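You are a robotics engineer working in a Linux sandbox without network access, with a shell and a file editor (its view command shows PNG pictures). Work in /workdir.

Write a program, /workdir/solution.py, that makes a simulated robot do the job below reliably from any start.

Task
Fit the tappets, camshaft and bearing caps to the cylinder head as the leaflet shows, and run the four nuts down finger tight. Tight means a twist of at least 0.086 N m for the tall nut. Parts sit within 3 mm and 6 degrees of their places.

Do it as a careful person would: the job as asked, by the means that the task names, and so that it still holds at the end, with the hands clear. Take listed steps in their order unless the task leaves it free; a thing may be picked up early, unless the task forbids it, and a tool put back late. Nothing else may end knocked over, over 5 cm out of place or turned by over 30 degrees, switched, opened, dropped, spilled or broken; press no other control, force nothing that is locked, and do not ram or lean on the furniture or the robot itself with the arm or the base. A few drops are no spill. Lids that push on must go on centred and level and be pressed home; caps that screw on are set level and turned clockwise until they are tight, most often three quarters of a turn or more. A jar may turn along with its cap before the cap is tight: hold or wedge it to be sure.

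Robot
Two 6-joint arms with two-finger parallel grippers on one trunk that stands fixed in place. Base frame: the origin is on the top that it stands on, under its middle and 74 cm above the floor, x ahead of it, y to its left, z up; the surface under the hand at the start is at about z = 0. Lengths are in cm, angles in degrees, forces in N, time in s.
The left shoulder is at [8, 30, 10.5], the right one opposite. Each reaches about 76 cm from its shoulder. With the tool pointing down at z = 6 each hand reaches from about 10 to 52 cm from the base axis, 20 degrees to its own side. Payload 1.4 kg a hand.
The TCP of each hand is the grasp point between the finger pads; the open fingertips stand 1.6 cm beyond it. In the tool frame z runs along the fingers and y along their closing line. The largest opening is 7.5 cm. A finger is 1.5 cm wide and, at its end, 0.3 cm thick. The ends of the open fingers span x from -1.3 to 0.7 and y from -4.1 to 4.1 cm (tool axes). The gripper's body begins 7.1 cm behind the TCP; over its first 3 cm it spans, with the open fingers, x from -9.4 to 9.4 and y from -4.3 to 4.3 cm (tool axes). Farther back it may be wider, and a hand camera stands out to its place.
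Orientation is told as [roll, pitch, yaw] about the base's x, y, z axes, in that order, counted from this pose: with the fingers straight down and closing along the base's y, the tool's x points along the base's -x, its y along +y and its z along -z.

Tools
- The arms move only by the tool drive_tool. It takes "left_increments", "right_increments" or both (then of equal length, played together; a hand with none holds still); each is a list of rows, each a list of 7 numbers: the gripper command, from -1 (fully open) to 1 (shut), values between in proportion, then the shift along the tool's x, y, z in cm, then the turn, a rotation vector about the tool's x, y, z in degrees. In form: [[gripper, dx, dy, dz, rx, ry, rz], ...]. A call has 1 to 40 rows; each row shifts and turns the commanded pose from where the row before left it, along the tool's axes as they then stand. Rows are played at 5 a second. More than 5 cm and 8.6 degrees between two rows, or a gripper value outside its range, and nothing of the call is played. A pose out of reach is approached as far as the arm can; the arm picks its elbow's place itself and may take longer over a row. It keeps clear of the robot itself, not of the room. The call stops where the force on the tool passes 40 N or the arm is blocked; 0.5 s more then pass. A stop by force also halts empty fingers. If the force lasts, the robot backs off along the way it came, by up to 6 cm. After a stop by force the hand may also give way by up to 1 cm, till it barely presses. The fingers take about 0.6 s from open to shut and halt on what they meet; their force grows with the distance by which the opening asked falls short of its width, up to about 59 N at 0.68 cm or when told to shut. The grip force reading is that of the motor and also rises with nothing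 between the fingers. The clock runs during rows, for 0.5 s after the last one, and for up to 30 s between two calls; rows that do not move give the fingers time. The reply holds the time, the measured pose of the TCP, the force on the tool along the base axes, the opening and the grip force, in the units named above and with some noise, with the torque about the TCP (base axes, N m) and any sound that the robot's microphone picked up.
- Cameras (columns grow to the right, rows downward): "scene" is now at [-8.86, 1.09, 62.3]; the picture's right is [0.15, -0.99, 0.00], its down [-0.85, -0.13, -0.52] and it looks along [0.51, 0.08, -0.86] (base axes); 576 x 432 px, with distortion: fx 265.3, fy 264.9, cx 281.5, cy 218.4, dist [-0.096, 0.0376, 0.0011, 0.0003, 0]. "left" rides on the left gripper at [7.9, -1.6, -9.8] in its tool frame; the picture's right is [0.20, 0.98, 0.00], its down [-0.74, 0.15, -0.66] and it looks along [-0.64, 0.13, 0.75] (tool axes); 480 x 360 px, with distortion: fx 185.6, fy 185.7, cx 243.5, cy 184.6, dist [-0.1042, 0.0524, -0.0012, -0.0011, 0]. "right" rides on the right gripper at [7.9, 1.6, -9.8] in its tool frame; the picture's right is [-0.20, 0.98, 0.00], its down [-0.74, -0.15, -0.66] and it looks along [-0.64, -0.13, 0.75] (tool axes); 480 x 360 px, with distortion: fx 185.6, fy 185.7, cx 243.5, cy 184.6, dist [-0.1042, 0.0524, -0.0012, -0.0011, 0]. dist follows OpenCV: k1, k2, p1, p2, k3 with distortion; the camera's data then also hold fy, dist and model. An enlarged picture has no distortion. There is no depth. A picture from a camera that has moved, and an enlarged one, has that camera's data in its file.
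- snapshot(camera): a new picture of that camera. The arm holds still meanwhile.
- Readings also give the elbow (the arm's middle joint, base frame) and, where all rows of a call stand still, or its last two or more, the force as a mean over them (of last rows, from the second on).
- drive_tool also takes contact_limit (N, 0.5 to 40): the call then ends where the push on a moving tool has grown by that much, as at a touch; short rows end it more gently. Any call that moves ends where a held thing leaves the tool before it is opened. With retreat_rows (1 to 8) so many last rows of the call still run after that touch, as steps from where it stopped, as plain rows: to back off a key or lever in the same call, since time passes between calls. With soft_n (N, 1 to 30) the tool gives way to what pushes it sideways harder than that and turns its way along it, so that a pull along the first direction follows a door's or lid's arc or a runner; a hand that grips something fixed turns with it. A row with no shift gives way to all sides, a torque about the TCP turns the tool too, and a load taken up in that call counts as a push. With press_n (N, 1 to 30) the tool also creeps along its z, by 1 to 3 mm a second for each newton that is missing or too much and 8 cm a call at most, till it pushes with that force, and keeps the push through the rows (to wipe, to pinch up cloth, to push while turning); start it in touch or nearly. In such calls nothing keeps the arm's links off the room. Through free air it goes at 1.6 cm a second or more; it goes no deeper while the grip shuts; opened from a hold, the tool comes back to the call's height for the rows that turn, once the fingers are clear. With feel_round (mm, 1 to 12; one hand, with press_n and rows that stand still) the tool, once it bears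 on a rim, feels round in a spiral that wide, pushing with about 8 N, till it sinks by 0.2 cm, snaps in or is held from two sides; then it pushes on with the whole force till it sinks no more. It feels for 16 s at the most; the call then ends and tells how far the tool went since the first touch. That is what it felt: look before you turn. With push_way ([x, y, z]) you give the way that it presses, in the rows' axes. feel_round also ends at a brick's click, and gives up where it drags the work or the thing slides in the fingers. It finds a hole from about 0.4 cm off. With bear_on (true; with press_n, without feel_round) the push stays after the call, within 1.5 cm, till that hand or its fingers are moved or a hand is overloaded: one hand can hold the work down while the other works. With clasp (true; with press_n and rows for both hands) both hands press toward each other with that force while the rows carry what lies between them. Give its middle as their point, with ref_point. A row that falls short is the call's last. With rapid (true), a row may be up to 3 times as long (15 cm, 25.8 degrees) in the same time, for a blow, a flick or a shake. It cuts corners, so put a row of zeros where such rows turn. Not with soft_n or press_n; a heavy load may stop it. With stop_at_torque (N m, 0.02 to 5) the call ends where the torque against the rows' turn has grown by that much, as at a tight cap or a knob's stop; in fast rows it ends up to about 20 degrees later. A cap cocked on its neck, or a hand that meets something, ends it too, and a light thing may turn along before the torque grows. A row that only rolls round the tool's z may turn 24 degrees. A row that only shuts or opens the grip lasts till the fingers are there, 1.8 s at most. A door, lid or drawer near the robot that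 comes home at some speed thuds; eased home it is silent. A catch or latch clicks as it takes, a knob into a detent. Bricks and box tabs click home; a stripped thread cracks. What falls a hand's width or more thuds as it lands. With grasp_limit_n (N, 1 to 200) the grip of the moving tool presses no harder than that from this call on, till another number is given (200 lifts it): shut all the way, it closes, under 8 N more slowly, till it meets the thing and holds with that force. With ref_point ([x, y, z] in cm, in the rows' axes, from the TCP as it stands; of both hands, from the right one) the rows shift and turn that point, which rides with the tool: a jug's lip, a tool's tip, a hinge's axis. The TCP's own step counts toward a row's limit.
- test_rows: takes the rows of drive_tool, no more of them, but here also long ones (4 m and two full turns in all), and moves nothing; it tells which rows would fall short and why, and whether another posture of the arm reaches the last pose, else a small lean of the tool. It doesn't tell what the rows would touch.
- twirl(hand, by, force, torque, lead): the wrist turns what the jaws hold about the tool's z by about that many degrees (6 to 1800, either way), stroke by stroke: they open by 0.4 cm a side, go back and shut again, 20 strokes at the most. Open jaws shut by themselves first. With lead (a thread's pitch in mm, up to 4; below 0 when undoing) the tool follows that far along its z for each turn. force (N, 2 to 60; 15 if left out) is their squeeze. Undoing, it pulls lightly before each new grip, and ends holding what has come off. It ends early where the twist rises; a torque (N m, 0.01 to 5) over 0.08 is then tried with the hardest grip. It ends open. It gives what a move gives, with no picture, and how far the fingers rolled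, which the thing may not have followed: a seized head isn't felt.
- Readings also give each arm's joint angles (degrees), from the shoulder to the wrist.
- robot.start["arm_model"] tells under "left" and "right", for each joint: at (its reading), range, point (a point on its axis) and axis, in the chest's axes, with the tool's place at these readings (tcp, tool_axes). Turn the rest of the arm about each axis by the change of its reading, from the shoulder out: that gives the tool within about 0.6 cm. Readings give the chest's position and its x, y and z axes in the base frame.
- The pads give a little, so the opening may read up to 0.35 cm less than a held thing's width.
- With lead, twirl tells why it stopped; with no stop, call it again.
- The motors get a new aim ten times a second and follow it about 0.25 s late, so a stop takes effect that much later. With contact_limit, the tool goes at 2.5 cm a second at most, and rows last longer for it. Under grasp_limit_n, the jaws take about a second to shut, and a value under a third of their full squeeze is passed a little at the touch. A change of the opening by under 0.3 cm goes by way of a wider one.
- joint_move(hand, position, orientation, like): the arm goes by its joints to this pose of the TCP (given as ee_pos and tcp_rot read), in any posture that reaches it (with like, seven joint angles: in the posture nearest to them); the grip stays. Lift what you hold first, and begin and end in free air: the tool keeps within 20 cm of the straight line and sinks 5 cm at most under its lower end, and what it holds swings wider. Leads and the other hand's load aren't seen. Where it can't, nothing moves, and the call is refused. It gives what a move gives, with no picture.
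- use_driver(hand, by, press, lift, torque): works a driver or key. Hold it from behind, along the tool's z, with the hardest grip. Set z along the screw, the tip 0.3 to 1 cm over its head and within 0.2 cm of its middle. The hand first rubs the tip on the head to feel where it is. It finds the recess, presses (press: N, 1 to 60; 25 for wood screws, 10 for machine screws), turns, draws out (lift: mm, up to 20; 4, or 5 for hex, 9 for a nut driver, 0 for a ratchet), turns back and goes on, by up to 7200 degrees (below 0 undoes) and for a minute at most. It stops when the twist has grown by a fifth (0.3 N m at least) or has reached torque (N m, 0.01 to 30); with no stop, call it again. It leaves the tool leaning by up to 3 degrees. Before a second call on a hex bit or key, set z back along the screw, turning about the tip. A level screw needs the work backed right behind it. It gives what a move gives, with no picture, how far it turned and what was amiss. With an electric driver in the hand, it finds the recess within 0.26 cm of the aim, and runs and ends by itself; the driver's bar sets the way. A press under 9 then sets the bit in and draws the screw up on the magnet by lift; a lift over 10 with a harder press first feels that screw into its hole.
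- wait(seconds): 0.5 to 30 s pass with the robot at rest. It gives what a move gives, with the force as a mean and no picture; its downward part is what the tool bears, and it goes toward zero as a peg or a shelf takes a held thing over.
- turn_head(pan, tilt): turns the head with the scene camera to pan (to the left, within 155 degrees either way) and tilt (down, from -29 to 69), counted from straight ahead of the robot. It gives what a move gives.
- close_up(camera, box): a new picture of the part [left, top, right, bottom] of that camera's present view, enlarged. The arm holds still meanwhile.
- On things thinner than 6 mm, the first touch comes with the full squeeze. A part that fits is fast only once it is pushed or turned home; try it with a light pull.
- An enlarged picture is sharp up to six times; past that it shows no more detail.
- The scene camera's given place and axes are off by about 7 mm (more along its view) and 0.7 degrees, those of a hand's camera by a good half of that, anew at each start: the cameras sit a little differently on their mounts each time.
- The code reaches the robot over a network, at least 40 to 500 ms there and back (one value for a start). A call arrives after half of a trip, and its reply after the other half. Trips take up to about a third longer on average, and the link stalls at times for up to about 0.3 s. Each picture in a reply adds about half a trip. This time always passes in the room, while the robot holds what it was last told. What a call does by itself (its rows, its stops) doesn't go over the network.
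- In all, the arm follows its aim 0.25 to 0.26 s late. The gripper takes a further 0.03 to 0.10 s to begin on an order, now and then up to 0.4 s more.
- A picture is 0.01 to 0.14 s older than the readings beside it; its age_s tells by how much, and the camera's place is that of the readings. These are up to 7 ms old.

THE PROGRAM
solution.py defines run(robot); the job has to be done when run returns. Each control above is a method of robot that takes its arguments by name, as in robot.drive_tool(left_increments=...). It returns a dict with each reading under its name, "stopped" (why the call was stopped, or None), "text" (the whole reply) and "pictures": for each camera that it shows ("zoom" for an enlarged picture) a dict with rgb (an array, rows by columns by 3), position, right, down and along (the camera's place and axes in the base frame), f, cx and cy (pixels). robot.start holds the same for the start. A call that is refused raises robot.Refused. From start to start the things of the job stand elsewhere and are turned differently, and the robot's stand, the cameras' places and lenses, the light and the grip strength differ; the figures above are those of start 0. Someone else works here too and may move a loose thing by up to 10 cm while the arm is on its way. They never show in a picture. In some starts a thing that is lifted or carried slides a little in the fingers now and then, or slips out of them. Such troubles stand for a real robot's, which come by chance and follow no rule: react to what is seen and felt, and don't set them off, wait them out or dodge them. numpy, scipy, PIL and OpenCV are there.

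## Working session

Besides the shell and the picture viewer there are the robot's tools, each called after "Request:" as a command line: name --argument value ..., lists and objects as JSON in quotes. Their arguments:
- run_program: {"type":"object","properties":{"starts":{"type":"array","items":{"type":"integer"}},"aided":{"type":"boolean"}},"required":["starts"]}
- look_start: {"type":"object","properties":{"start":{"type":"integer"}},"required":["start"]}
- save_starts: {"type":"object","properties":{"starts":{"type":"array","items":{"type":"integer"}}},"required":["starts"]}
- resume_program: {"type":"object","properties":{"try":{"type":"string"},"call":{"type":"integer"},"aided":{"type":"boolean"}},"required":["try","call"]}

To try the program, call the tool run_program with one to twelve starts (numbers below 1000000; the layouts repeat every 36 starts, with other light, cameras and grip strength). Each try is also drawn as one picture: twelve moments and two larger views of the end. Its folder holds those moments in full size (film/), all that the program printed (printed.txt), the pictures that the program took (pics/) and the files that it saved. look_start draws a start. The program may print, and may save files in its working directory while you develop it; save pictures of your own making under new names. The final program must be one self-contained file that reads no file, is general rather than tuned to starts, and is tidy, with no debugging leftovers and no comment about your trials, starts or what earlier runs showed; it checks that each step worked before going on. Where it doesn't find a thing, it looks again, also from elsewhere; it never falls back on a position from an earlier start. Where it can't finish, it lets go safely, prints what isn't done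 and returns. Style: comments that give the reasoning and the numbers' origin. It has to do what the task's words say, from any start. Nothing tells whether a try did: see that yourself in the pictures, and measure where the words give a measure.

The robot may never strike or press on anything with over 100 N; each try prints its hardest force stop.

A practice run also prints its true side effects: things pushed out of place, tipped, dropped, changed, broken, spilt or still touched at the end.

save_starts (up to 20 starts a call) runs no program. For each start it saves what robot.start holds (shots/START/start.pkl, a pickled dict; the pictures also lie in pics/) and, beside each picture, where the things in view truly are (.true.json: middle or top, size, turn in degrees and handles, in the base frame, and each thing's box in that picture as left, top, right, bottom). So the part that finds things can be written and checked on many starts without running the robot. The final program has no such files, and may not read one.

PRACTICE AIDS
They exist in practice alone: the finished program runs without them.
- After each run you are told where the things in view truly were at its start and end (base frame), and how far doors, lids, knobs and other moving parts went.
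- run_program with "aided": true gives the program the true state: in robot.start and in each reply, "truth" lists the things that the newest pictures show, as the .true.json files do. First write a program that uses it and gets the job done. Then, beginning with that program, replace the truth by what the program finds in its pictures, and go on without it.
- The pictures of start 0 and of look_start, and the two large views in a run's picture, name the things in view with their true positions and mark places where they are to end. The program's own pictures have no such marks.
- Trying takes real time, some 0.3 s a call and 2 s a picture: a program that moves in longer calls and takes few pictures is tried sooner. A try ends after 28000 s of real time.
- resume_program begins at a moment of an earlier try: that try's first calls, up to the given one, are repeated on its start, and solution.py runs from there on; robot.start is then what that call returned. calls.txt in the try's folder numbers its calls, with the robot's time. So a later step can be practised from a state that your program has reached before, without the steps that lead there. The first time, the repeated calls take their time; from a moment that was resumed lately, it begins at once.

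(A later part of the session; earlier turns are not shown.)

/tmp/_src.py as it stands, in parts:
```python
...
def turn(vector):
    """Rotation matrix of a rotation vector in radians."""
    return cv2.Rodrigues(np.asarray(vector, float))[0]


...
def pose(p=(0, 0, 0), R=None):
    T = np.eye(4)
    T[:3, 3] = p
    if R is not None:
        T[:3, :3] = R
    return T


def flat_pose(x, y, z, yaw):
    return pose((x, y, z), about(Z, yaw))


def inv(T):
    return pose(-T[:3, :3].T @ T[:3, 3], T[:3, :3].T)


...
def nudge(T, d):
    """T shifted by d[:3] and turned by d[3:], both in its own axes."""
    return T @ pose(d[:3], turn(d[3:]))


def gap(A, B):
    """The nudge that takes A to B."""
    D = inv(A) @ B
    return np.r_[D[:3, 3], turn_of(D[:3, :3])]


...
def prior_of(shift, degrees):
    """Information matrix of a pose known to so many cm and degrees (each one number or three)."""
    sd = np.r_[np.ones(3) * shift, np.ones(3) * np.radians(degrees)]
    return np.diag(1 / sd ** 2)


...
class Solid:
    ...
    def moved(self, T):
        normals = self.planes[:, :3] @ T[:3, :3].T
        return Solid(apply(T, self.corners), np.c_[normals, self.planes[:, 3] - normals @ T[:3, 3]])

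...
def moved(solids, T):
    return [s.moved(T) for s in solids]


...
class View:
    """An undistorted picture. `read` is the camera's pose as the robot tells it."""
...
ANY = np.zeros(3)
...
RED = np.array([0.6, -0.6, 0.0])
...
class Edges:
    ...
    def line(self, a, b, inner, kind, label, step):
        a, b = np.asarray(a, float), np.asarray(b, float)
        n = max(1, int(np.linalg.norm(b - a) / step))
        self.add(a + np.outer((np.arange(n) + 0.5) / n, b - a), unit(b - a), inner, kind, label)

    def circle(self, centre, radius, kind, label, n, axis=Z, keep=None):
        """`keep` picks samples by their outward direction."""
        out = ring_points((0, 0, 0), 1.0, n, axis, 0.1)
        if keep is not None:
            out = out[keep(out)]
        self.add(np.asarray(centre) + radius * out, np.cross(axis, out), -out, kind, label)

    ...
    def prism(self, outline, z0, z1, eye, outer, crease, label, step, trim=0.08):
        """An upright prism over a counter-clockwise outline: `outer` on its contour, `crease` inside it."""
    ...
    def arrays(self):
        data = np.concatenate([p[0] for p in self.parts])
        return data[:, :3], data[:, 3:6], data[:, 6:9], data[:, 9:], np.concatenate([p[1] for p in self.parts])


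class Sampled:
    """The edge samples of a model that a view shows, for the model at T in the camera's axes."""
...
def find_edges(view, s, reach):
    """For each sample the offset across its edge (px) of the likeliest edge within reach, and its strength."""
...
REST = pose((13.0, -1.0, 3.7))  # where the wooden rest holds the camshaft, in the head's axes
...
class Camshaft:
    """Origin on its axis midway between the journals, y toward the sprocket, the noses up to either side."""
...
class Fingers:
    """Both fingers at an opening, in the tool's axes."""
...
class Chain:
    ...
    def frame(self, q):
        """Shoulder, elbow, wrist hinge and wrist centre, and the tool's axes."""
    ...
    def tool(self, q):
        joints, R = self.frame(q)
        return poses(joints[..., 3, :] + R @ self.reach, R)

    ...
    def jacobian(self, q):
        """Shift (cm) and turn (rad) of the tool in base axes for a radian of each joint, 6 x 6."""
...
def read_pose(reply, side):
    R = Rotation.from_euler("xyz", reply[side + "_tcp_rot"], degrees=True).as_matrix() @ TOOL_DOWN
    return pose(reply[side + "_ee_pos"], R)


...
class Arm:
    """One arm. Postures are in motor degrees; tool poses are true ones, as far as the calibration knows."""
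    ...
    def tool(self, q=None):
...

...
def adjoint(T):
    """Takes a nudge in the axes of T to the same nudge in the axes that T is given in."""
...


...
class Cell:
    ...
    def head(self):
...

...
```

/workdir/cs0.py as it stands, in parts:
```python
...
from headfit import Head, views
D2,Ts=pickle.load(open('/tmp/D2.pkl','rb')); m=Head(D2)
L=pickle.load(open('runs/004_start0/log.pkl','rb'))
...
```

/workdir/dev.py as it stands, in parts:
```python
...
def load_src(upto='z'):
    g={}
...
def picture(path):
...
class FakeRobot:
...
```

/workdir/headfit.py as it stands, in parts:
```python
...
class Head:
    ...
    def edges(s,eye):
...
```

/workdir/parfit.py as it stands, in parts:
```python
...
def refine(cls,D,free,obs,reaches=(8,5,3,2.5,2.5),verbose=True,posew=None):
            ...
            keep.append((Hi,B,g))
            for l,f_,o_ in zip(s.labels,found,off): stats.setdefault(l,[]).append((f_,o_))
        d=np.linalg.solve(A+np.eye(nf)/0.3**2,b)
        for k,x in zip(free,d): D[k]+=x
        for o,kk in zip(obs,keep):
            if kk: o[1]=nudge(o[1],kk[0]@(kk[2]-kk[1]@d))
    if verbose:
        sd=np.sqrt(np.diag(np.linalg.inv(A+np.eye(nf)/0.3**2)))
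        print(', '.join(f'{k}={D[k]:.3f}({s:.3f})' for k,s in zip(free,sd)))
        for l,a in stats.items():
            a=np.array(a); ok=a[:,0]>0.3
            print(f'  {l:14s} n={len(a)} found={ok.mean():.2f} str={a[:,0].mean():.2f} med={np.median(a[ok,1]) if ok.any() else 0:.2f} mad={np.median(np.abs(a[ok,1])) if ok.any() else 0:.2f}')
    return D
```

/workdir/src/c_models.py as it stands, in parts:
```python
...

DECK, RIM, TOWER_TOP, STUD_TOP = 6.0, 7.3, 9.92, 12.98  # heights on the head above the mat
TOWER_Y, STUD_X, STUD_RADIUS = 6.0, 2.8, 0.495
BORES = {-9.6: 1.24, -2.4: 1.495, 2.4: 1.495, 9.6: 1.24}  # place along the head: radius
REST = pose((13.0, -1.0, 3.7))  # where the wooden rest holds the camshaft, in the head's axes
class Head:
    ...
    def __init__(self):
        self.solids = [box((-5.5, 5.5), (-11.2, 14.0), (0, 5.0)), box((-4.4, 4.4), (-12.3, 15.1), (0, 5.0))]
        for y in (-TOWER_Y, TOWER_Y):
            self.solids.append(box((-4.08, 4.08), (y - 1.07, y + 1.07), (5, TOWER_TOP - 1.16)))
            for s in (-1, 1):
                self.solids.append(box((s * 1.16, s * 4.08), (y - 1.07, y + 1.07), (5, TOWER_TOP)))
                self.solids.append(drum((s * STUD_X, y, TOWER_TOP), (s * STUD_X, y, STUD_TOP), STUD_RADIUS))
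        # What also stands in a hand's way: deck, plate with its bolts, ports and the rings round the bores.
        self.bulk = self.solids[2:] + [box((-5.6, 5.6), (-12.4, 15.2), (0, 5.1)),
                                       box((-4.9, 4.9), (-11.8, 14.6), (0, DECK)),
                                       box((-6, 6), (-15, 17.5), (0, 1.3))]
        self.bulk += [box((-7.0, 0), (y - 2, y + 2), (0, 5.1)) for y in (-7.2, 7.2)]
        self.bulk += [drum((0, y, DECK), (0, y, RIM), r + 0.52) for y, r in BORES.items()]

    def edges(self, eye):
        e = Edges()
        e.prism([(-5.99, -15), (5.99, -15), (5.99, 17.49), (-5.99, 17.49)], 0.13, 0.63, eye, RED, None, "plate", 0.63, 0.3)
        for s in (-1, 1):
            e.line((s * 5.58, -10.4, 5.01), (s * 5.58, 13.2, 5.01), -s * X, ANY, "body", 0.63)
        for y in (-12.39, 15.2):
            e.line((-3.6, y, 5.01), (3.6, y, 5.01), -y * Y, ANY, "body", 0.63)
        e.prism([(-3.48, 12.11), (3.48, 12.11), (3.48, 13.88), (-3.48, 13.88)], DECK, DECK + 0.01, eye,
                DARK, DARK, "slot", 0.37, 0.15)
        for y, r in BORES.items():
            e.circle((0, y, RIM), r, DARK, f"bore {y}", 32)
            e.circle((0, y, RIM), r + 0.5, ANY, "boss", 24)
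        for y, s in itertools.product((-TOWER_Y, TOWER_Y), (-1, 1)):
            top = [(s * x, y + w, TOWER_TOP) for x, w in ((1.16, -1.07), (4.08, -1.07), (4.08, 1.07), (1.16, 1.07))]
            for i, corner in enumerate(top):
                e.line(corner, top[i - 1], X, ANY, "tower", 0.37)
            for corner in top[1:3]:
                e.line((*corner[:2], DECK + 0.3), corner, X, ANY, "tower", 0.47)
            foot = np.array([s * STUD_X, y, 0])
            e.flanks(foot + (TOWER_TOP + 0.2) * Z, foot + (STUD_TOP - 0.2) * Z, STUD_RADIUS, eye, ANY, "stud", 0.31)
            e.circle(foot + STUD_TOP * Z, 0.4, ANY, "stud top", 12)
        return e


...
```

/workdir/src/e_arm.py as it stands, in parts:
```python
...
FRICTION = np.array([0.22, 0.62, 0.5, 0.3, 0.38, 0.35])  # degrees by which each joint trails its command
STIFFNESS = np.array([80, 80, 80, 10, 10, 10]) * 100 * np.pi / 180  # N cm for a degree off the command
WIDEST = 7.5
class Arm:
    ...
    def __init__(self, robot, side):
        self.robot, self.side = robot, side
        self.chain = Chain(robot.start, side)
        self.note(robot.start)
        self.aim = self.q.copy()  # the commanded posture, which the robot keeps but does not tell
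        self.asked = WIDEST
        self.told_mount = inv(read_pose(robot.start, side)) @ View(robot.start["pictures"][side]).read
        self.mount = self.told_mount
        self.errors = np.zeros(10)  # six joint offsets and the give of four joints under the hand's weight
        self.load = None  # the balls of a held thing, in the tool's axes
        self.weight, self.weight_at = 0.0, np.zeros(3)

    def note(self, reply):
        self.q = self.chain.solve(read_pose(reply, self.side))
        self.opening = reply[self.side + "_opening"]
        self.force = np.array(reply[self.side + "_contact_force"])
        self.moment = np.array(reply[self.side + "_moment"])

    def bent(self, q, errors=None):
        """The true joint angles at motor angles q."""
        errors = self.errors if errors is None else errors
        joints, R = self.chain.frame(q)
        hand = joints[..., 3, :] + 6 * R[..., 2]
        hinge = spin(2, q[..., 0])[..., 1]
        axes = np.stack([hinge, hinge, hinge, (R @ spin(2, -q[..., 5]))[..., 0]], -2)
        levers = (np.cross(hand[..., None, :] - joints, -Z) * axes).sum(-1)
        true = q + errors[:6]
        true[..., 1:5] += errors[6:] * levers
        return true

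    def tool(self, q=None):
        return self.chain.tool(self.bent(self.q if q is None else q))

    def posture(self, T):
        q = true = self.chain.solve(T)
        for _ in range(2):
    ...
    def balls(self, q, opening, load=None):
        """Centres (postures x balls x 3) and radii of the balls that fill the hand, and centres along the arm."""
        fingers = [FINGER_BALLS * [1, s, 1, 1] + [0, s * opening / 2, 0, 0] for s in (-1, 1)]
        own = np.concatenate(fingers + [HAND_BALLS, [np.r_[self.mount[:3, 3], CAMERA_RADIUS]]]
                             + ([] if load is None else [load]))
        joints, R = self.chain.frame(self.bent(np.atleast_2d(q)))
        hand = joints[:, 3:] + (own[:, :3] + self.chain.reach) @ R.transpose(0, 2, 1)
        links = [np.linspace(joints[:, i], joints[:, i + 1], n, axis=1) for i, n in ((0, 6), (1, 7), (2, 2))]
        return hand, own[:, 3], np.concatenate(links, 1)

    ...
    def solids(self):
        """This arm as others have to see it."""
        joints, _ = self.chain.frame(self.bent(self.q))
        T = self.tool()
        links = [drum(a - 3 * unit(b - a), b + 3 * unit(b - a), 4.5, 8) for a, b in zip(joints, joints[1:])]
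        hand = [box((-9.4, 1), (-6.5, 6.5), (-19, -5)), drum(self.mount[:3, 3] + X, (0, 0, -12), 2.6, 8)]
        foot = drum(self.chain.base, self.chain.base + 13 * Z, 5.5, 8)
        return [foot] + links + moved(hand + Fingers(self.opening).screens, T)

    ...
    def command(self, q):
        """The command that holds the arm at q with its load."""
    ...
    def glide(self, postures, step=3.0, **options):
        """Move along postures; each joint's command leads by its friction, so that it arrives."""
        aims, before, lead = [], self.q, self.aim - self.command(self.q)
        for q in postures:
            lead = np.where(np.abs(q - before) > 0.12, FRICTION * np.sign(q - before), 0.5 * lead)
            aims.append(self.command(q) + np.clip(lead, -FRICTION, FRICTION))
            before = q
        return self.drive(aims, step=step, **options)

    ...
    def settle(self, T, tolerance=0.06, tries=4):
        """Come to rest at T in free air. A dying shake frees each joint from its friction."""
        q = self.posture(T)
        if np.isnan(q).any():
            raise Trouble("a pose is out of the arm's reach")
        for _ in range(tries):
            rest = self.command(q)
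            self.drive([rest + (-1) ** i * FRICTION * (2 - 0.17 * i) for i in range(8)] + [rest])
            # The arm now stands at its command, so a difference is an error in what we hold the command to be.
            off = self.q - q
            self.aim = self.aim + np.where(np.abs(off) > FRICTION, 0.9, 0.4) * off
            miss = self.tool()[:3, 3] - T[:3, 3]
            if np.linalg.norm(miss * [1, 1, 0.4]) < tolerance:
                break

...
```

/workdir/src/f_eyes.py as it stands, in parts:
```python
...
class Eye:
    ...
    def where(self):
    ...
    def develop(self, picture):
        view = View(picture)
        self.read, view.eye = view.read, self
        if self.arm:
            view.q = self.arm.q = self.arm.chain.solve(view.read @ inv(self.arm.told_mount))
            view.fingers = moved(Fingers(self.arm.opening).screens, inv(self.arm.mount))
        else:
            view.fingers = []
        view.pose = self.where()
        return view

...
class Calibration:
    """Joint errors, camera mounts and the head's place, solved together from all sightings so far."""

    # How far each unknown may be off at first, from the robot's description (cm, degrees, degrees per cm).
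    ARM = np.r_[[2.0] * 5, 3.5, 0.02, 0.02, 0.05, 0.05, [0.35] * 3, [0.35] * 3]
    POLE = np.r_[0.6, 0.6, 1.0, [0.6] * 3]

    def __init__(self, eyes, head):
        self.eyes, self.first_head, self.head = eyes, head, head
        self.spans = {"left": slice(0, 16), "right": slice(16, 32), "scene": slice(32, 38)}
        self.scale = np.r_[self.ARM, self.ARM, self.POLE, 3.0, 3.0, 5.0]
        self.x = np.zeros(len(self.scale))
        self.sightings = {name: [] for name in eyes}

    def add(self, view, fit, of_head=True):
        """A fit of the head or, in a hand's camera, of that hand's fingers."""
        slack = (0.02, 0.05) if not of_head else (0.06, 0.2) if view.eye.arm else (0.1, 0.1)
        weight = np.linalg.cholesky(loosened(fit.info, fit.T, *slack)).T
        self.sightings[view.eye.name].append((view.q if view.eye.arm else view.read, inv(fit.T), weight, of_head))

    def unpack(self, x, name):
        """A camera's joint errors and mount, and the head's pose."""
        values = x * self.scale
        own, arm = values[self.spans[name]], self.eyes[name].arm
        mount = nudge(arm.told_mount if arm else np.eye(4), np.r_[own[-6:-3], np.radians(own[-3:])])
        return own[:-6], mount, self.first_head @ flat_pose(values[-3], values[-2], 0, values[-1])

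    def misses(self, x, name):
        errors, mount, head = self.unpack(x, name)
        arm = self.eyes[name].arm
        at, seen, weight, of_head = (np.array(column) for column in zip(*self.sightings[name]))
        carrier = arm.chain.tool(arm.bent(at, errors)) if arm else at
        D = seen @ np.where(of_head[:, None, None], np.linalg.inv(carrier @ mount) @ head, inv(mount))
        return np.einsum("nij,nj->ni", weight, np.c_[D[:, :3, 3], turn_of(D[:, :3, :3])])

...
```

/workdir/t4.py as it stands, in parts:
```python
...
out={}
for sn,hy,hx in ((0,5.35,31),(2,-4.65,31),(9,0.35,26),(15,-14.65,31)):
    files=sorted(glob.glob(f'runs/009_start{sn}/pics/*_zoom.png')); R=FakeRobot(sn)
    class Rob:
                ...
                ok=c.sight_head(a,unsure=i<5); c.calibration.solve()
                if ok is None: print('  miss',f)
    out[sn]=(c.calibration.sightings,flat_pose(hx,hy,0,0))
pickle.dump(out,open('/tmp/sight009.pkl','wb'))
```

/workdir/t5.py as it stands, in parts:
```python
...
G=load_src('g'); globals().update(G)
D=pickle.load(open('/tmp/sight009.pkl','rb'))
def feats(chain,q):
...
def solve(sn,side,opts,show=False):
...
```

```bash
cd /workdir && cat > t6.py <<'EOF'
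from t5 import *
for opts in (['base'],['tilt'],['base','tilt'],['base','tilt','sag'],['base','tilt','back'],['base','tilt','back','sag'],['base','tilt','back','sag','gain'],['base','tilt','back','sag','len'],['base','tilt','back','sag','tool'],['base','tilt','back','sag','sgn'],['base','tilt','back','sag','trot']):
    R=[solve(sn,side,opts,show=opts==['base','tilt','back','sag']) for sn in D for side in ('left','right')]
    print(opts,np.array([r[0] for r in R]).round(0),np.sqrt((np.concatenate([r[1] for r in R])**2).mean(0)))
EOF
python3 t6.py
```

```text
['base'] [ 75.  72.  85.  74. 100.  70.  93.  53.] [0.09 0.1  0.1  0.25 0.25 0.18]
['tilt'] [61. 62. 82. 67. 64. 39. 67. 79.] [0.07 0.07 0.06 0.19 0.19 0.15]
['base', 'tilt'] [49. 41. 50. 57. 43. 29. 49. 42.] [0.07 0.06 0.05 0.18 0.19 0.15]
['base', 'tilt', 'sag'] [37. 31. 46. 49. 37. 22. 45. 37.] [0.06 0.05 0.05 0.15 0.16 0.14]
['base', 'tilt', 'back'] [36. 26. 35. 37. 30. 18. 28. 36.] [0.05 0.04 0.05 0.14 0.19 0.08]
0 left {'dq': [0.059, -0.166, -0.643, 0.928, -0.208, -1.231], 'head': [-0.02, -0.0], 'sag': [0.02, 0.031, 0.009, 0.04], 'base': [0.57, 0.004, -0.225], 'tilt': [0.014, -0.842], 'back': [-0.153, -0.034, -0.013, -0.025, -0.083, -0.055]}
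0 right {'dq': [-0.337, -0.35, 0.161, 1.526, -1.649, 4.972], 'head': [-0.024, 0.019], 'sag': [0.013, 0.002, 0.018, 0.051], 'base': [0.764, -0.532, -0.206], 'tilt': [-0.316, -0.548], 'back': [-0.128, 0.013, 0.028, -0.036, -0.058, -0.027]}
2 left {'dq': [-0.681, 0.315, -0.416, 3.983, -1.827, 1.206], 'head': [-0.033, 0.004], 'sag': [0.008, 0.001, 0.025, 0.068], 'base': [1.44, -0.099, -0.52], 'tilt': [0.215, -0.879], 'back': [-0.161, 0.021, 0.056, -0.009, -0.021, -0.062]}
2 right {'dq': [-0.207, 0.101, -0.418, -1.55, -0.827, -1.266], 'head': [0.02, 0.003], 'sag': [0.011, 0.012, 0.031, 0.028], 'base': [-0.588, -0.08, 0.065], 'tilt': [-0.11, -0.507], 'back': [-0.158, 0.001, -0.048, -0.036, -0.11, -0.091]}
9 left {'dq': [-0.311, 0.371, -0.286, 2.209, -1.341, 3.32], 'head': [-0.03, 0.014], 'sag': [0.012, 0.016, 0.013, 0.066], 'base': [1.091, -0.364, -0.339], 'tilt': [0.112, -1.134], 'back': [-0.156, -0.025, -0.01, -0.028, -0.055, -0.038]}
9 right {'dq': [-0.097, 0.179, 0.517, 0.802, -0.327, 2.7], 'head': [-0.022, 0.006], 'sag': [0.012, -0.005, 0.032, 0.04], 'base': [0.635, -0.158, -0.101], 'tilt': [-0.159, -0.926], 'back': [-0.133, -0.026, -0.009, -0.016, -0.054, -0.042]}
15 left {'dq': [-0.135, 0.734, -0.556, 2.372, -1.051, 2.722], 'head': [-0.029, 0.006], 'sag': [0.006, 0.01, 0.02, 0.046], 'base': [0.996, -0.147, -0.316], 'tilt': [0.339, -1.109], 'back': [-0.18, 0.002, 0.029, -0.003, -0.067, -0.063]}
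15 right {'dq': [0.545, -0.368, 0.551, 3.969, 1.358, -0.325], 'head': [-0.036, -0.001], 'sag': [0.016, -0.007, 0.033, 0.037], 'base': [1.799, 0.035, -0.342], 'tilt': [-0.058, -0.452], 'back': [-0.08, -0.017, 0.016, 0.037, -0.009, -0.085]}
['base', 'tilt', 'back', 'sag'] [26. 21. 32. 34. 25. 13. 26. 32.] [0.04 0.03 0.04 0.12 0.16 0.08]
['base', 'tilt', 'back', 'sag', 'gain'] [24. 19. 29. 33. 23. 13. 24. 28.] [0.04 0.03 0.04 0.11 0.15 0.07]
['base', 'tilt', 'back', 'sag', 'len'] [26. 20. 30. 33. 23. 13. 25. 31.] [0.04 0.03 0.04 0.12 0.16 0.08]
['base', 'tilt', 'back', 'sag', 'tool'] [21. 20. 23. 32. 21. 11. 25. 28.] [0.04 0.03 0.04 0.12 0.16 0.07]
['base', 'tilt', 'back', 'sag', 'sgn'] [25. 20. 31. 32. 24. 13. 25. 30.] [0.04 0.03 0.04 0.11 0.15 0.07]
['base', 'tilt', 'back', 'sag', 'trot'] [26. 20. 30. 33. 23. 13. 26. 31.] [0.04 0.03 0.04 0.12 0.16 0.08]
```

```bash
cd /workdir && cat > t7.py <<'EOF'
from dev import *
import t5
G=load_src('g'); globals().update(G)
import headfit
D=pickle.load(open('/tmp/D2.pkl','rb'))[0]
for k in ('pz0','pz','bz','dz','rz','dotz','tz','sz'): D[k]-=0.08
S=pickle.load(open('/tmp/sight009.pkl','rb'))
free=[k for k in D if k not in ('br','b1','ty')]; D['b1']=9.6
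groups=[]
for sn in S:
    files=sorted(glob.glob(f'runs/009_start{sn}/pics/*_zoom.png'))[1:]
    for side in ('left','right'):
        a=Arm(FakeRobot(sn),side); at,seen,W,oh=(np.array(c) for c in zip(*S[sn][0][side])); obs=[]
        for f in files:
            v=View(picture(f)); q=a.chain.solve(v.read@inv(a.told_mount)); d=np.abs(at-q).max(1)
            if np.nanmin(d)<1e-6:
                i=np.nanargmin(d)
                if oh[i]: obs.append([v,inv(seen[i]),q,np.sign(q-at[max(i-1,0)])])
        groups.append(dict(a=a,obs=obs,H=S[sn][1],fing=[(s,w) for s,w,o in zip(seen,W,oh) if not o],x=np.zeros(6+6+3)))
gs=np.zeros(10+3) # sag, backlash, head tilt x,y and z shift
def predict(g,x,gs,q,dirs):
    a=g['a']; t=q+x[:6]+gs[4:10]*dirs; t[1:5]+=gs[:4]*t5.feats(a.chain,q)
    M=nudge(a.told_mount,np.r_[x[6:9],np.radians(x[9:12])])
    return inv(a.chain.tool(t)@M)@g['H']@flat_pose(x[12],x[13],0,x[14])@pose((0,0,gs[12]),turn(np.radians([gs[10],gs[11],0]))),M
cam=moved(Camshaft().solids,REST); nf=len(free)
for it,reach in enumerate((2.5,2.5,2.5,2.5)):
    m=headfit.Head(D); ms=[headfit.Head({**D,k:D[k]+1e-5}) for k in free]
    N=nf+13+15*len(groups); A=np.zeros((N,N)); b=np.zeros(N); keep=[]; stats={}; RES=[]
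    for gi,g in enumerate(groups):
        c=nf+13+15*gi; cols=np.r_[nf:nf+13,c:c+15]
        for o in g['obs']:
            v,T,q,dirs=o; eye=inv(T)[:3,3]; P0=m.edges(eye).arrays()[0]
            Tp,M=predict(g,g['x'],gs,q,dirs)
            s=Sampled(v,m,T,moved(cam,T)+moved(Fingers(7.49).screens,inv(M)))
            idx=np.argmin(np.abs(P0[None]-s.points[:,None]).sum(2),1); Jp=np.zeros((len(idx),nf))
            for j,mm in enumerate(ms):
                P1=mm.edges(eye).arrays()[0]
                if len(P1)==len(P0): Jp[:,j]=(((P1-P0)[idx]/1e-5)*s.jacobian[:,:3]).sum(1)
            off,found=find_edges(v,s,reach); w=found**2/(1+(off/0.75)**2)**2
            for l,f_,o_ in zip(s.labels,found,off): stats.setdefault(l,[]).append((f_,o_))
            # unknowns: [pose nudge 6, params nf, kin 28]
            n=6+nf+28; J1=np.c_[s.jacobian,Jp,np.zeros((len(w),28))]
            r=gap(T,Tp); z=np.r_[gs,g['x']]
            Jk=np.array([(gap(T,predict(g,(z+1e-5*e)[13:],(z+1e-5*e)[:13],q,dirs)[0])-r)/1e-5 for e in np.eye(28)]).T
            Ad=adjoint(inv(T)); Wk=np.linalg.inv(Ad@np.linalg.inv(prior_of(0.03,0.1))@Ad.T)
            RES.append(np.linalg.solve(Ad,r))
            J2=np.c_[np.eye(6),np.zeros((6,nf)),-Jk]
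            Hh=J1.T@(w[:,None]*J1)+J2.T@Wk@J2; gg=J1.T@(w*off)+J2.T@Wk@r
            Hi=np.linalg.inv(Hh[:6,:6]); allc=np.r_[0:nf,cols]
            A[np.ix_(allc,allc)]+=Hh[6:,6:]-Hh[6:,:6]@Hi@Hh[:6,6:]; b[allc]+=gg[6:]-Hh[6:,:6]@Hi@gg[:6]
            keep.append((o,Hi,Hh[:6,6:],gg[:6],allc))
        for seen,Wf in g['fing']:
            def rf(x): return Wf@gap(np.eye(4),seen@inv(nudge(g['a'].told_mount,np.r_[x[6:9],np.radians(x[9:12])])))
            r=rf(g['x']); J=np.array([(rf(g['x']+1e-5*e)-r)/1e-5 for e in np.eye(15)]).T
            A[c:c+15,c:c+15]+=J.T@J; b[c:c+15]-=J.T@r
        P=1/np.r_[[3]*6,[.4]*6,.3,.3,.3]**2; A[c:c+15,c:c+15]+=np.diag(P); b[c:c+15]-=P*g['x']
    P=1/np.r_[[.1]*4,[.3]*6,[1e-4]*3]**2; A[nf:nf+13,nf:nf+13]+=np.diag(P); b[nf:nf+13]-=P*gs
    A[:nf,:nf]+=np.eye(nf)/0.5**2
    d=np.linalg.solve(A,b); sd=np.sqrt(np.diag(np.linalg.inv(A)))
    if it>0:
        for k,x in zip(free,d): D[k]+=x
    else:
        d=np.r_[np.zeros(nf),np.linalg.solve(A[nf:,nf:],b[nf:])]
    gs+=d[nf:nf+13]
    for gi,g in enumerate(groups): g['x']+=d[nf+13+15*gi:][:15]
    for o,Hi,B,gg,allc in keep: o[1]=nudge(o[1],Hi@(gg-B@d[allc]))
    RES=np.array(RES); print(it,'rms',RES[:,:3].std(0),np.degrees(RES[:,3:].std(0)),'gs',gs.round(3).tolist())
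print(', '.join(f'{k}={D[k]:.3f}({s:.3f})' for k,s in zip(free,sd)))
for g in groups: print(g['x'])
for l,a in stats.items():
    a=np.array(a); ok=a[:,0]>0.3
    print(f'  {l:14s} n={len(a)} found={ok.mean():.2f} med={np.median(a[ok,1]):.2f} mad={np.median(np.abs(a[ok,1])):.2f}')
EOF
time python3 t7.py
```

```text
0 rms [0.55 0.47 0.59] [1.9  2.22 2.45] gs [0.012, 0.009, 0.019, 0.036, -0.136, -0.032, -0.028, 0.011, -0.032, -0.038, 0.0, 0.0, 0.0]
1 rms [0.05 0.05 0.06] [0.2  0.18 0.14] gs [0.012, 0.013, 0.013, 0.042, -0.132, -0.019, -0.008, -0.015, -0.033, -0.039, -0.0, 0.0, 0.0]
2 rms [0.03 0.03 0.03] [0.15 0.15 0.11] gs [0.012, 0.014, 0.012, 0.045, -0.133, -0.021, -0.008, -0.017, -0.034, -0.04, -0.0, 0.0, 0.0]
3 rms [0.03 0.03 0.03] [0.14 0.14 0.1 ] gs [0.013, 0.014, 0.012, 0.047, -0.133, -0.021, -0.007, -0.018, -0.034, -0.041, -0.0, 0.0, 0.0]
px=5.899(0.008), px0=-6.030(0.003), pz0=0.266(0.022), py0=-14.985(0.005), py1=17.477(0.005), pz=0.848(0.024), bx0=-5.593(0.002), bx=5.539(0.003), by0=-12.387(0.004), by1=15.188(0.004), bz=5.199(0.022), kx=3.451(0.006), kx0=-3.487(0.004), ky0=12.114(0.002), ky1=13.887(0.002), dz=6.168(0.022), rz=7.453(0.021), rl=1.478(0.001), rs=1.229(0.001), wall=0.542(0.001), b2=2.397(0.001), dot=0.297(0.002), dotz=6.166(0.022), tx=4.073(0.001), tw=1.085(0.001), tz=10.080(0.021), sad=1.143(0.002), sx=2.792(0.001), sr=0.489(0.001), sz=13.135(0.021), sc=0.394(0.001)
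[ 0.19 -0.24 -0.37  1.02 -0.35 -0.93  0.15  0.31 -0.12  0.32  0.59 -0.44 -0.29  0.06  0.1 ]
[-0.65 -0.19 -0.34  1.6  -1.34  4.85 -0.35 -0.27 -0.03  0.11  0.17 -0.15 -0.37  0.31 -0.36]
[-0.22  0.04 -0.28  3.57 -2.2   1.54 -0.14 -0.21  0.17  0.16 -0.16 -0.11 -0.9   0.37  0.38]
[ 0.02  0.09 -1.24 -0.8  -0.72 -1.39 -0.28  0.28  0.36 -0.46  0.41  0.23  0.64  0.13  0.23]
[-0.14  0.04 -0.07  2.02 -1.79  3.66 -0.9  -0.21  0.02 -0.15 -0.12  0.24 -0.63  0.53  0.14]
[-0.32 -0.02 -0.39  1.22  0.    2.29  0.39  0.32  0.11  0.16 -0.48  0.06 -0.26 -0.03 -0.13]
[ 0.04  0.19 -0.39  2.39 -1.63  3.06 -0.23  0.11  0.36 -0.43  0.18  0.34 -0.53  0.48  0.2 ]
[ 0.12 -0.33 -0.03  3.94  1.38 -0.54  0.18  0.18 -0.36 -0.14 -0.14  0.05 -1.57 -0.19 -0.34]
  plate          n=8870 found=0.92 med=-0.01 mad=0.21
  body-1         n=5289 found=1.00 med=-0.04 mad=0.23
  body1          n=3659 found=0.99 med=-0.01 mad=0.14
  body           n=2184 found=0.95 med=-0.04 mad=0.27
  slot crease    n=2072 found=0.94 med=0.00 mad=0.13
  slot           n=4350 found=0.96 med=0.04 mad=0.15
  bore           n=14147 found=0.99 med=0.08 mad=0.24
  boss           n=10329 found=0.97 med=-0.22 mad=0.43
  dot            n=3999 found=0.75 med=0.02 mad=0.30
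  tower          n=11668 found=0.99 med=0.00 mad=0.29
  towerv         n=5796 found=0.99 med=-0.07 mad=0.24
  stud           n=8177 found=0.98 med=0.06 mad=0.29
  studtop        n=5634 found=0.99 med=0.06 mad=0.41/workdir/t7.py:16: RuntimeWarning: All-NaN slice encountered
  if np.nanmin(d)<1e-6:

real	1m46.484s
user	2m54.550s
sys	0m1.175s
```

```bash
cd /workdir && python3 - <<'EOF'
s=open('t7.py').read()
s=s.replace("x=np.zeros(6+6+3)","x=np.zeros(18),q0=a.q").replace("13+15*","13+18*").replace("c+15","c+18").replace("np.eye(15)","np.eye(18)").replace("[:15]","[:18]").replace("28","31")
s=s.replace("return inv(a.chain.tool(t)@M)@","return inv(pose(x[15:18]-a.chain.tool(g['q0']+x[:6])[:3,3]+a.chain.tool(g['q0'])[:3,3])@a.chain.tool(t)@M)@")
s=s.replace("[.4]*6,.3,.3,.3]","[.4]*6,.02,.02,.02,.7,.7,.4]").replace("[1e-4]*3]","[1e-4]*2,0.2]").replace("(2.5,2.5,2.5,2.5)","(2.5,2.5,2.5,2.5,2.5)")
s=s.replace("('br','b1','ty')","('br','b1','ty','dz')").replace("D['b1']=9.6","D['b1']=9.6; D['dz']=6.01")
open('t7.py','w').write(s)
EOF
time OMP_NUM_THREADS=1 python3 t7.py 2>&1 | grep -v Warn
```

```text
  if np.nanmin(d)<1e-6:
0 rms [0.55 0.47 0.59] [1.9  2.22 2.45] gs [0.01, 0.018, 0.002, 0.036, -0.137, -0.019, -0.02, -0.021, -0.026, -0.036, -0.0, 0.0, -0.077]
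1 rms [0.05 0.06 0.06] [0.2  0.18 0.13] gs [0.012, 0.014, 0.012, 0.043, -0.133, -0.015, -0.003, -0.018, -0.031, -0.04, -0.0, 0.0, -0.116]
2 rms [0.03 0.03 0.03] [0.15 0.14 0.11] gs [0.012, 0.013, 0.013, 0.047, -0.134, -0.017, -0.004, -0.018, -0.032, -0.041, -0.0, 0.0, -0.12]
3 rms [0.03 0.03 0.03] [0.14 0.13 0.1 ] gs [0.013, 0.013, 0.013, 0.048, -0.134, -0.018, -0.003, -0.018, -0.032, -0.042, -0.0, 0.0, -0.123]
4 rms [0.03 0.03 0.02] [0.14 0.13 0.1 ] gs [0.013, 0.013, 0.013, 0.049, -0.134, -0.019, -0.003, -0.018, -0.033, -0.042, -0.0, 0.0, -0.124]
px=5.891(0.008), px0=-6.031(0.003), pz0=0.108(0.006), py0=-14.984(0.005), py1=17.473(0.005), pz=0.696(0.010), bx0=-5.595(0.002), bx=5.536(0.003), by0=-12.387(0.004), by1=15.186(0.004), bz=5.042(0.003), kx=3.449(0.006), kx0=-3.487(0.004), ky0=12.113(0.002), ky1=13.885(0.002), rz=7.296(0.003), rl=1.477(0.001), rs=1.228(0.001), wall=0.548(0.001), b2=2.397(0.001), dot=0.297(0.002), dotz=6.008(0.005), tx=4.073(0.001), tw=1.086(0.001), tz=9.923(0.003), sad=1.142(0.002), sx=2.791(0.001), sr=0.489(0.001), sz=12.976(0.003), sc=0.393(0.002)
[ 0.07 -0.26 -0.14  0.83 -0.34 -0.96  0.15  0.3  -0.11  0.32  0.59 -0.45 -0.   -0.    0.    0.04  0.06  0.08]
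[-0.29 -0.2  -0.28  1.57 -1.35  4.86 -0.35 -0.28 -0.03  0.11  0.17 -0.15 -0.   -0.   -0.    0.06  0.13  0.11]
[-0.6   0.   -0.65  3.96 -2.19  1.54 -0.14 -0.2   0.16  0.15 -0.18 -0.11  0.   -0.   -0.   -0.23  0.18  0.11]
[-0.21  0.08 -0.54 -1.43 -0.73 -1.37 -0.28  0.27  0.38 -0.47  0.42  0.23 -0.    0.    0.    0.05 -0.07  0.07]
[-0.29  0.02 -0.11  2.09 -1.78  3.65 -0.9  -0.2   0.02 -0.16 -0.12  0.24  0.   -0.   -0.   -0.09  0.14 -0.09]
[-0.2  -0.02 -0.21  1.07 -0.01  2.28  0.39  0.32  0.12  0.15 -0.48  0.06  0.   -0.    0.   -0.03  0.03 -0.02]
[-0.17  0.11 -0.46  2.52 -1.62  3.05 -0.22  0.12  0.35 -0.44  0.17  0.34  0.   -0.   -0.   -0.14  0.19 -0.04]
[ 0.47 -0.31 -0.46  4.35  1.37 -0.54  0.17  0.19 -0.38 -0.13 -0.14  0.05 -0.    0.   -0.    0.06 -0.12  0.27]
  plate          n=8873 found=0.92 med=-0.01 mad=0.21
  body-1         n=5288 found=1.00 med=-0.03 mad=0.23
  body1          n=3655 found=0.99 med=-0.01 mad=0.14
  body           n=2187 found=0.95 med=-0.04 mad=0.27
  slot crease    n=2065 found=0.94 med=0.00 mad=0.13
  slot           n=4350 found=0.96 med=0.03 mad=0.15
  bore           n=14145 found=0.99 med=0.07 mad=0.24
  boss           n=10312 found=0.97 med=-0.16 mad=0.41
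  dot            n=3998 found=0.75 med=0.01 mad=0.31
  tower          n=11675 found=0.99 med=0.00 mad=0.28
  towerv         n=5799 found=0.98 med=-0.07 mad=0.24
  stud           n=8175 found=0.99 med=0.05 mad=0.29
  studtop        n=5632 found=0.99 med=0.05 mad=0.41
real	2m12.733s
user	2m10.992s
sys	0m0.727s
```

```bash
cd /workdir && python3 - <<'EOF'
s=open('src/c_models.py').read()
s=s.replace("DECK, RIM, TOWER_TOP, STUD_TOP = 6.0, 7.3, 9.92, 12.98","DECK, RIM, TOWER_TOP, STUD_TOP = 6.0, 7.3, 9.92, 12.98")
s=s.replace("6.0, 2.8, 0.495","6.0, 2.8, 0.49").replace("{-9.6: 1.24, -2.4: 1.495, 2.4: 1.495, 9.6: 1.24}","{-9.6: 1.228, -2.4: 1.477, 2.4: 1.477, 9.6: 1.228}")
s=s.replace("e.prism([(-5.99, -15), (5.99, -15), (5.99, 17.49), (-5.99, 17.49)], 0.13, 0.63, eye, RED, None, \"plate\", 0.63, 0.3)","e.prism([(-6.03, -15), (5.9, -15), (5.9, 17.47), (-6.03, 17.47)], 0.11, 0.7, eye, RED, None, \"plate\", 0.63, 0.3)")
s=s.replace('''        for s in (-1, 1):
            e.line((s * 5.58, -10.4, 5.01), (s * 5.58, 13.2, 5.01), -s * X, ANY, "body", 0.63)
        for y in (-12.39, 15.2):
            e.line((-3.6, y, 5.01), (3.6, y, 5.01), -y * Y, ANY, "body", 0.63)
        e.prism([(-3.48, 12.11), (3.48, 12.11), (3.48, 13.88), (-3.48, 13.88)]''','''        for x in (-5.595, 5.54):
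            e.line((x, -10.4, 5.04), (x, 13.2, 5.04), -x * X, ANY, "body", 0.63)
        for y in (-12.39, 15.19):
            e.line((-3.6, y, 5.04), (3.6, y, 5.04), -y * Y, ANY, "body", 0.63)
        e.prism([(-3.49, 12.11), (3.45, 12.11), (3.45, 13.89), (-3.49, 13.89)]''')
s=s.replace("e.circle((0, y, RIM), r + 0.5, ANY","e.circle((0, y, RIM), r + 0.545, ANY").replace("r + 0.52)","r + 0.55)")
s=s.replace("((1.16, -1.07), (4.08, -1.07), (4.08, 1.07), (1.16, 1.07))","((1.14, -1.085), (4.075, -1.085), (4.075, 1.085), (1.14, 1.085))")
s=s.replace("STUD_TOP * Z, 0.4, ANY","STUD_TOP * Z, 0.393, ANY")
open('src/c_models.py','w').write(s)

s=open('src/e_arm.py').read()
s=s.replace('''STIFFNESS =''','''PLAY = np.array([0.135, 0, 0, 0, 0.035, 0.04])  # degrees by which a link trails its motor; weight holds the others
STIFFNESS =''')
s=s.replace('''        self.note(robot.start)
        self.aim''','''        self.q = self.first_q = self.chain.solve(read_pose(robot.start, side))
        self.play = np.zeros(6)
        self.note(robot.start)
        self.aim''')
s=s.replace('''        self.errors = np.zeros(10)  # six joint offsets and the give of four joints under the hand's weight
''','''        self.errors = np.zeros(13)  # six joint offsets, the give of four joints under the hand's weight, a shift
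''')
s=s.replace('''    def note(self, reply):
        self.q = self.chain.solve(read_pose(reply, self.side))
''','''    def note_pose(self, T):
        q = self.chain.solve(T)
        self.q, self.play = q, np.clip(self.play - (q - self.q), -PLAY, PLAY)

    def note(self, reply):
        self.note_pose(read_pose(reply, self.side))
''')
s=s.replace('''        true[..., 1:5] += errors[6:] * levers
        return true

    def tool(self, q=None):
        return self.chain.tool(self.bent(self.q if q is None else q))

    def posture(self, T):
        q = true = self.chain.solve(T)''','''        true[..., 1:5] += errors[6:10] * levers
        return true

    def tool(self, q=None, errors=None):
        errors = self.errors if errors is None else errors
        return pose(errors[10:]) @ self.chain.tool(self.bent(self.q + self.play if q is None else q, errors))

    def posture(self, T):
        q = true = self.chain.solve(pose(-self.errors[10:]) @ T)''')
s=s.replace('''        joints, R = self.chain.frame(self.bent(np.atleast_2d(q)))
''','''        joints, R = self.chain.frame(self.bent(np.atleast_2d(q)))
        joints += self.errors[10:]
''')
s=s.replace('''        joints, _ = self.chain.frame(self.bent(self.q))
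''','''        joints = self.chain.frame(self.bent(self.q))[0] + self.errors[10:]
''')
s=s.replace('''        aims, before, lead = [], self.q, self.aim - self.command(self.q)
        for q in postures:
            lead = np.where(np.abs(q - before) > 0.12, FRICTION * np.sign(q - before), 0.5 * lead)
            aims.append(self.command(q) + np.clip(lead, -FRICTION, FRICTION))
            before = q''','''        aims, before = [], self.q + self.play
        lead = np.clip(self.aim - self.command(before), -FRICTION, FRICTION)
        for q in postures:
            moves = np.abs(q - before) > 0.12
            lead = np.where(moves, (FRICTION + PLAY) * np.sign(q - before), 0.7 * lead)
            aims.append(self.command(q) + lead)
            before = np.where(moves, q, before)''')
s=s.replace('''            off = self.q - q
''','''            off, self.play = self.q - q, np.zeros(6)
''')
open('src/e_arm.py','w').write(s)

s=open('src/f_eyes.py').read()
s=s.replace('''            view.q = self.arm.q = self.arm.chain.solve(view.read @ inv(self.arm.told_mount))
''','''            self.arm.note_pose(view.read @ inv(self.arm.told_mount))
            view.q = self.arm.q + self.arm.play
''')
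s=s.replace('''    # How far each unknown may be off at first, from the robot's description (cm, degrees, degrees per cm).
    ARM = np.r_[[2.0] * 5, 3.5, 0.02, 0.02, 0.05, 0.05, [0.35] * 3, [0.35] * 3]
''','''    # How far each unknown may be off at first: joint offsets (degrees; the wrist has the large ones), their give
    # (degrees for a cm of the hand's lever), the arm's place (cm), and a camera's place (cm) and turn (degrees).
    ARM = np.r_[0.5, 0.4, 0.5, 2.5, 2.5, 3.0, 0.004, 0.004, 0.008, 0.015, [0.2] * 3, [0.35] * 6]
    GIVE = np.array([0.013, 0.013, 0.013, 0.045])
''')
s=s.replace('slice(0, 16), "right": slice(16, 32), "scene": slice(32, 38)','slice(0, 19), "right": slice(19, 38), "scene": slice(38, 44)')
s=s.replace('''        return own[:-6], mount, self.first_head''','''        if arm:  # the readings are right where the arm first stood, whatever the offsets are
            own[6:10] += self.GIVE
            own[10:13] += (arm.chain.tool(arm.first_q) - arm.chain.tool(arm.first_q + own[:6]))[:3, 3]
        return own[:-6], mount, self.first_head''')
s=s.replace("carrier = arm.chain.tool(arm.bent(at, errors)) if arm else at","carrier = arm.tool(at, errors) if arm else at")
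s=s.replace("(0.06, 0.2) if view.eye.arm","(0.05, 0.17) if view.eye.arm")
open('src/f_eyes.py','w').write(s)
EOF
cat >> t4.py <<'EOF'
EOF
python3 - <<'EOF'
s=open('/workdir/t4.py').read()
s=s.replace("    out[sn]=","""        cal=c.calibration; print('  ',a.errors,cal.head[:3,3],'chi',np.sqrt((cal.misses(cal.x,side)**2).mean(0)))
    out[sn]=""").replace("pickle.dump(out","#")
s=s.replace("if ok is None:","if i in (3,6): e=a.errors.copy(); print('    after',i,e[:6],e[10:])\n                if ok is None:")
open('/workdir/t4.py','w').write(s)
EOF
OMP_NUM_THREADS=1 python3 t4.py | grep -v fingers
```

```text
0 48
    after 3 [ 0.   -0.17  0.13  0.53 -0.64 -1.2 ] [ 0.28 -0.1   0.03]
    after 6 [ 0.   -0.18 -0.06  0.59 -0.47 -1.18] [ 0.23 -0.05 -0.04]
   [ 0.   -0.3  -0.23  0.84 -0.46 -1.06  0.01  0.02  0.02  0.03  0.26 -0.05 -0.11] [30.94  5.3   0.  ] chi [0.77 0.81 0.91 1.14 1.08 0.6 ]
    after 3 [-0.34 -0.02  0.11  1.21 -1.51  4.58] [ 0.56 -0.6   0.05]
    after 6 [-0.37 -0.12 -0.1   1.3  -1.49  4.65] [ 0.53 -0.6  -0.04]
   [-0.25 -0.29 -0.12  1.51 -1.3   4.76  0.01  0.01  0.02  0.06  0.59 -0.55 -0.11] [30.98  5.23  0.  ] chi [0.56 0.67 1.17 0.72 0.92 0.46]
2 48
    after 3 [-0.02 -0.13 -0.03  3.53 -2.25  1.69] [ 1.45 -0.79 -0.21]
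    after 6 [-0.02 -0.03 -0.33  3.82 -2.36  1.55] [ 1.45 -0.8  -0.33]
   [-0.02  0.09 -0.53  3.9  -2.33  1.49  0.01  0.01  0.01  0.05  1.4  -0.79 -0.39] [31.67 -4.92  0.  ] chi [1.39 0.89 1.26 1.01 1.06 0.66]
    after 3 [ 0.03 -0.01 -0.19 -1.7  -0.56 -1.15] [-0.67 -0.17  0.28]
    after 6 [-0.17 -0.02 -0.35 -1.43 -0.68 -1.48] [-0.6  -0.1   0.18]
   [-0.21 -0.04 -0.32 -1.56 -0.65 -1.42  0.01  0.01  0.02  0.04 -0.64 -0.08  0.19] [31.14 -4.71  0.  ] chi [0.84 0.75 0.97 0.97 0.72 0.6 ]
9 49
    after 3 [-0.01 -0.07 -0.14  2.03 -2.06  3.51] [ 0.78 -0.86 -0.21]
    after 6 [-0.01  0.06 -0.14  2.18 -2.01  3.69] [ 0.84 -0.87 -0.24]
   [-0.01  0.08 -0.09  2.01 -1.98  3.62  0.01  0.01  0.01  0.04  0.78 -0.85 -0.19] [26.31  0.11  0.  ] chi [1.17 0.85 1.48 1.38 0.91 0.78]
    after 3 [-0.11  0.01  0.05  0.78  0.02  2.55] [ 0.4  -0.17  0.06]
    after 6 [-0.08 -0.04  0.12  0.77  0.14  2.47] [ 0.42 -0.16  0.06]
   [-0.1   0.03 -0.12  0.97  0.16  2.4   0.01  0.01  0.02  0.04  0.41 -0.14 -0.05] [26.1   0.24  0.  ] chi [0.79 0.56 1.46 0.96 0.82 0.66]
15 48
    after 3 [-0.01  0.02 -0.24  2.27 -1.77  3.19] [ 0.84 -0.76 -0.17]
    after 6 [-0.01  0.08 -0.25  2.17 -1.88  3.05] [ 0.79 -0.78 -0.21]
   [-0.01  0.3  -0.38  2.42 -1.82  3.16  0.01  0.01  0.01  0.05  0.84 -0.77 -0.25] [ 31.36 -14.93   0.  ] chi [1.12 0.99 1.92 0.96 0.94 0.69]
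    after 3 [ 0.35 -0.27 -0.11  3.84  1.54 -0.18] [ 1.57  0.12 -0.26]
    after 6 [ 0.25 -0.27 -0.04  3.93  1.44 -0.49] [ 1.64  0.14 -0.22]
   [ 0.28 -0.33 -0.23  4.2   1.45 -0.46  0.01  0.01  0.01  0.03  1.67  0.13 -0.33] [ 31.07 -14.68   0.  ] chi [1.14 0.57 0.7  0.8  0.86 0.58]
```

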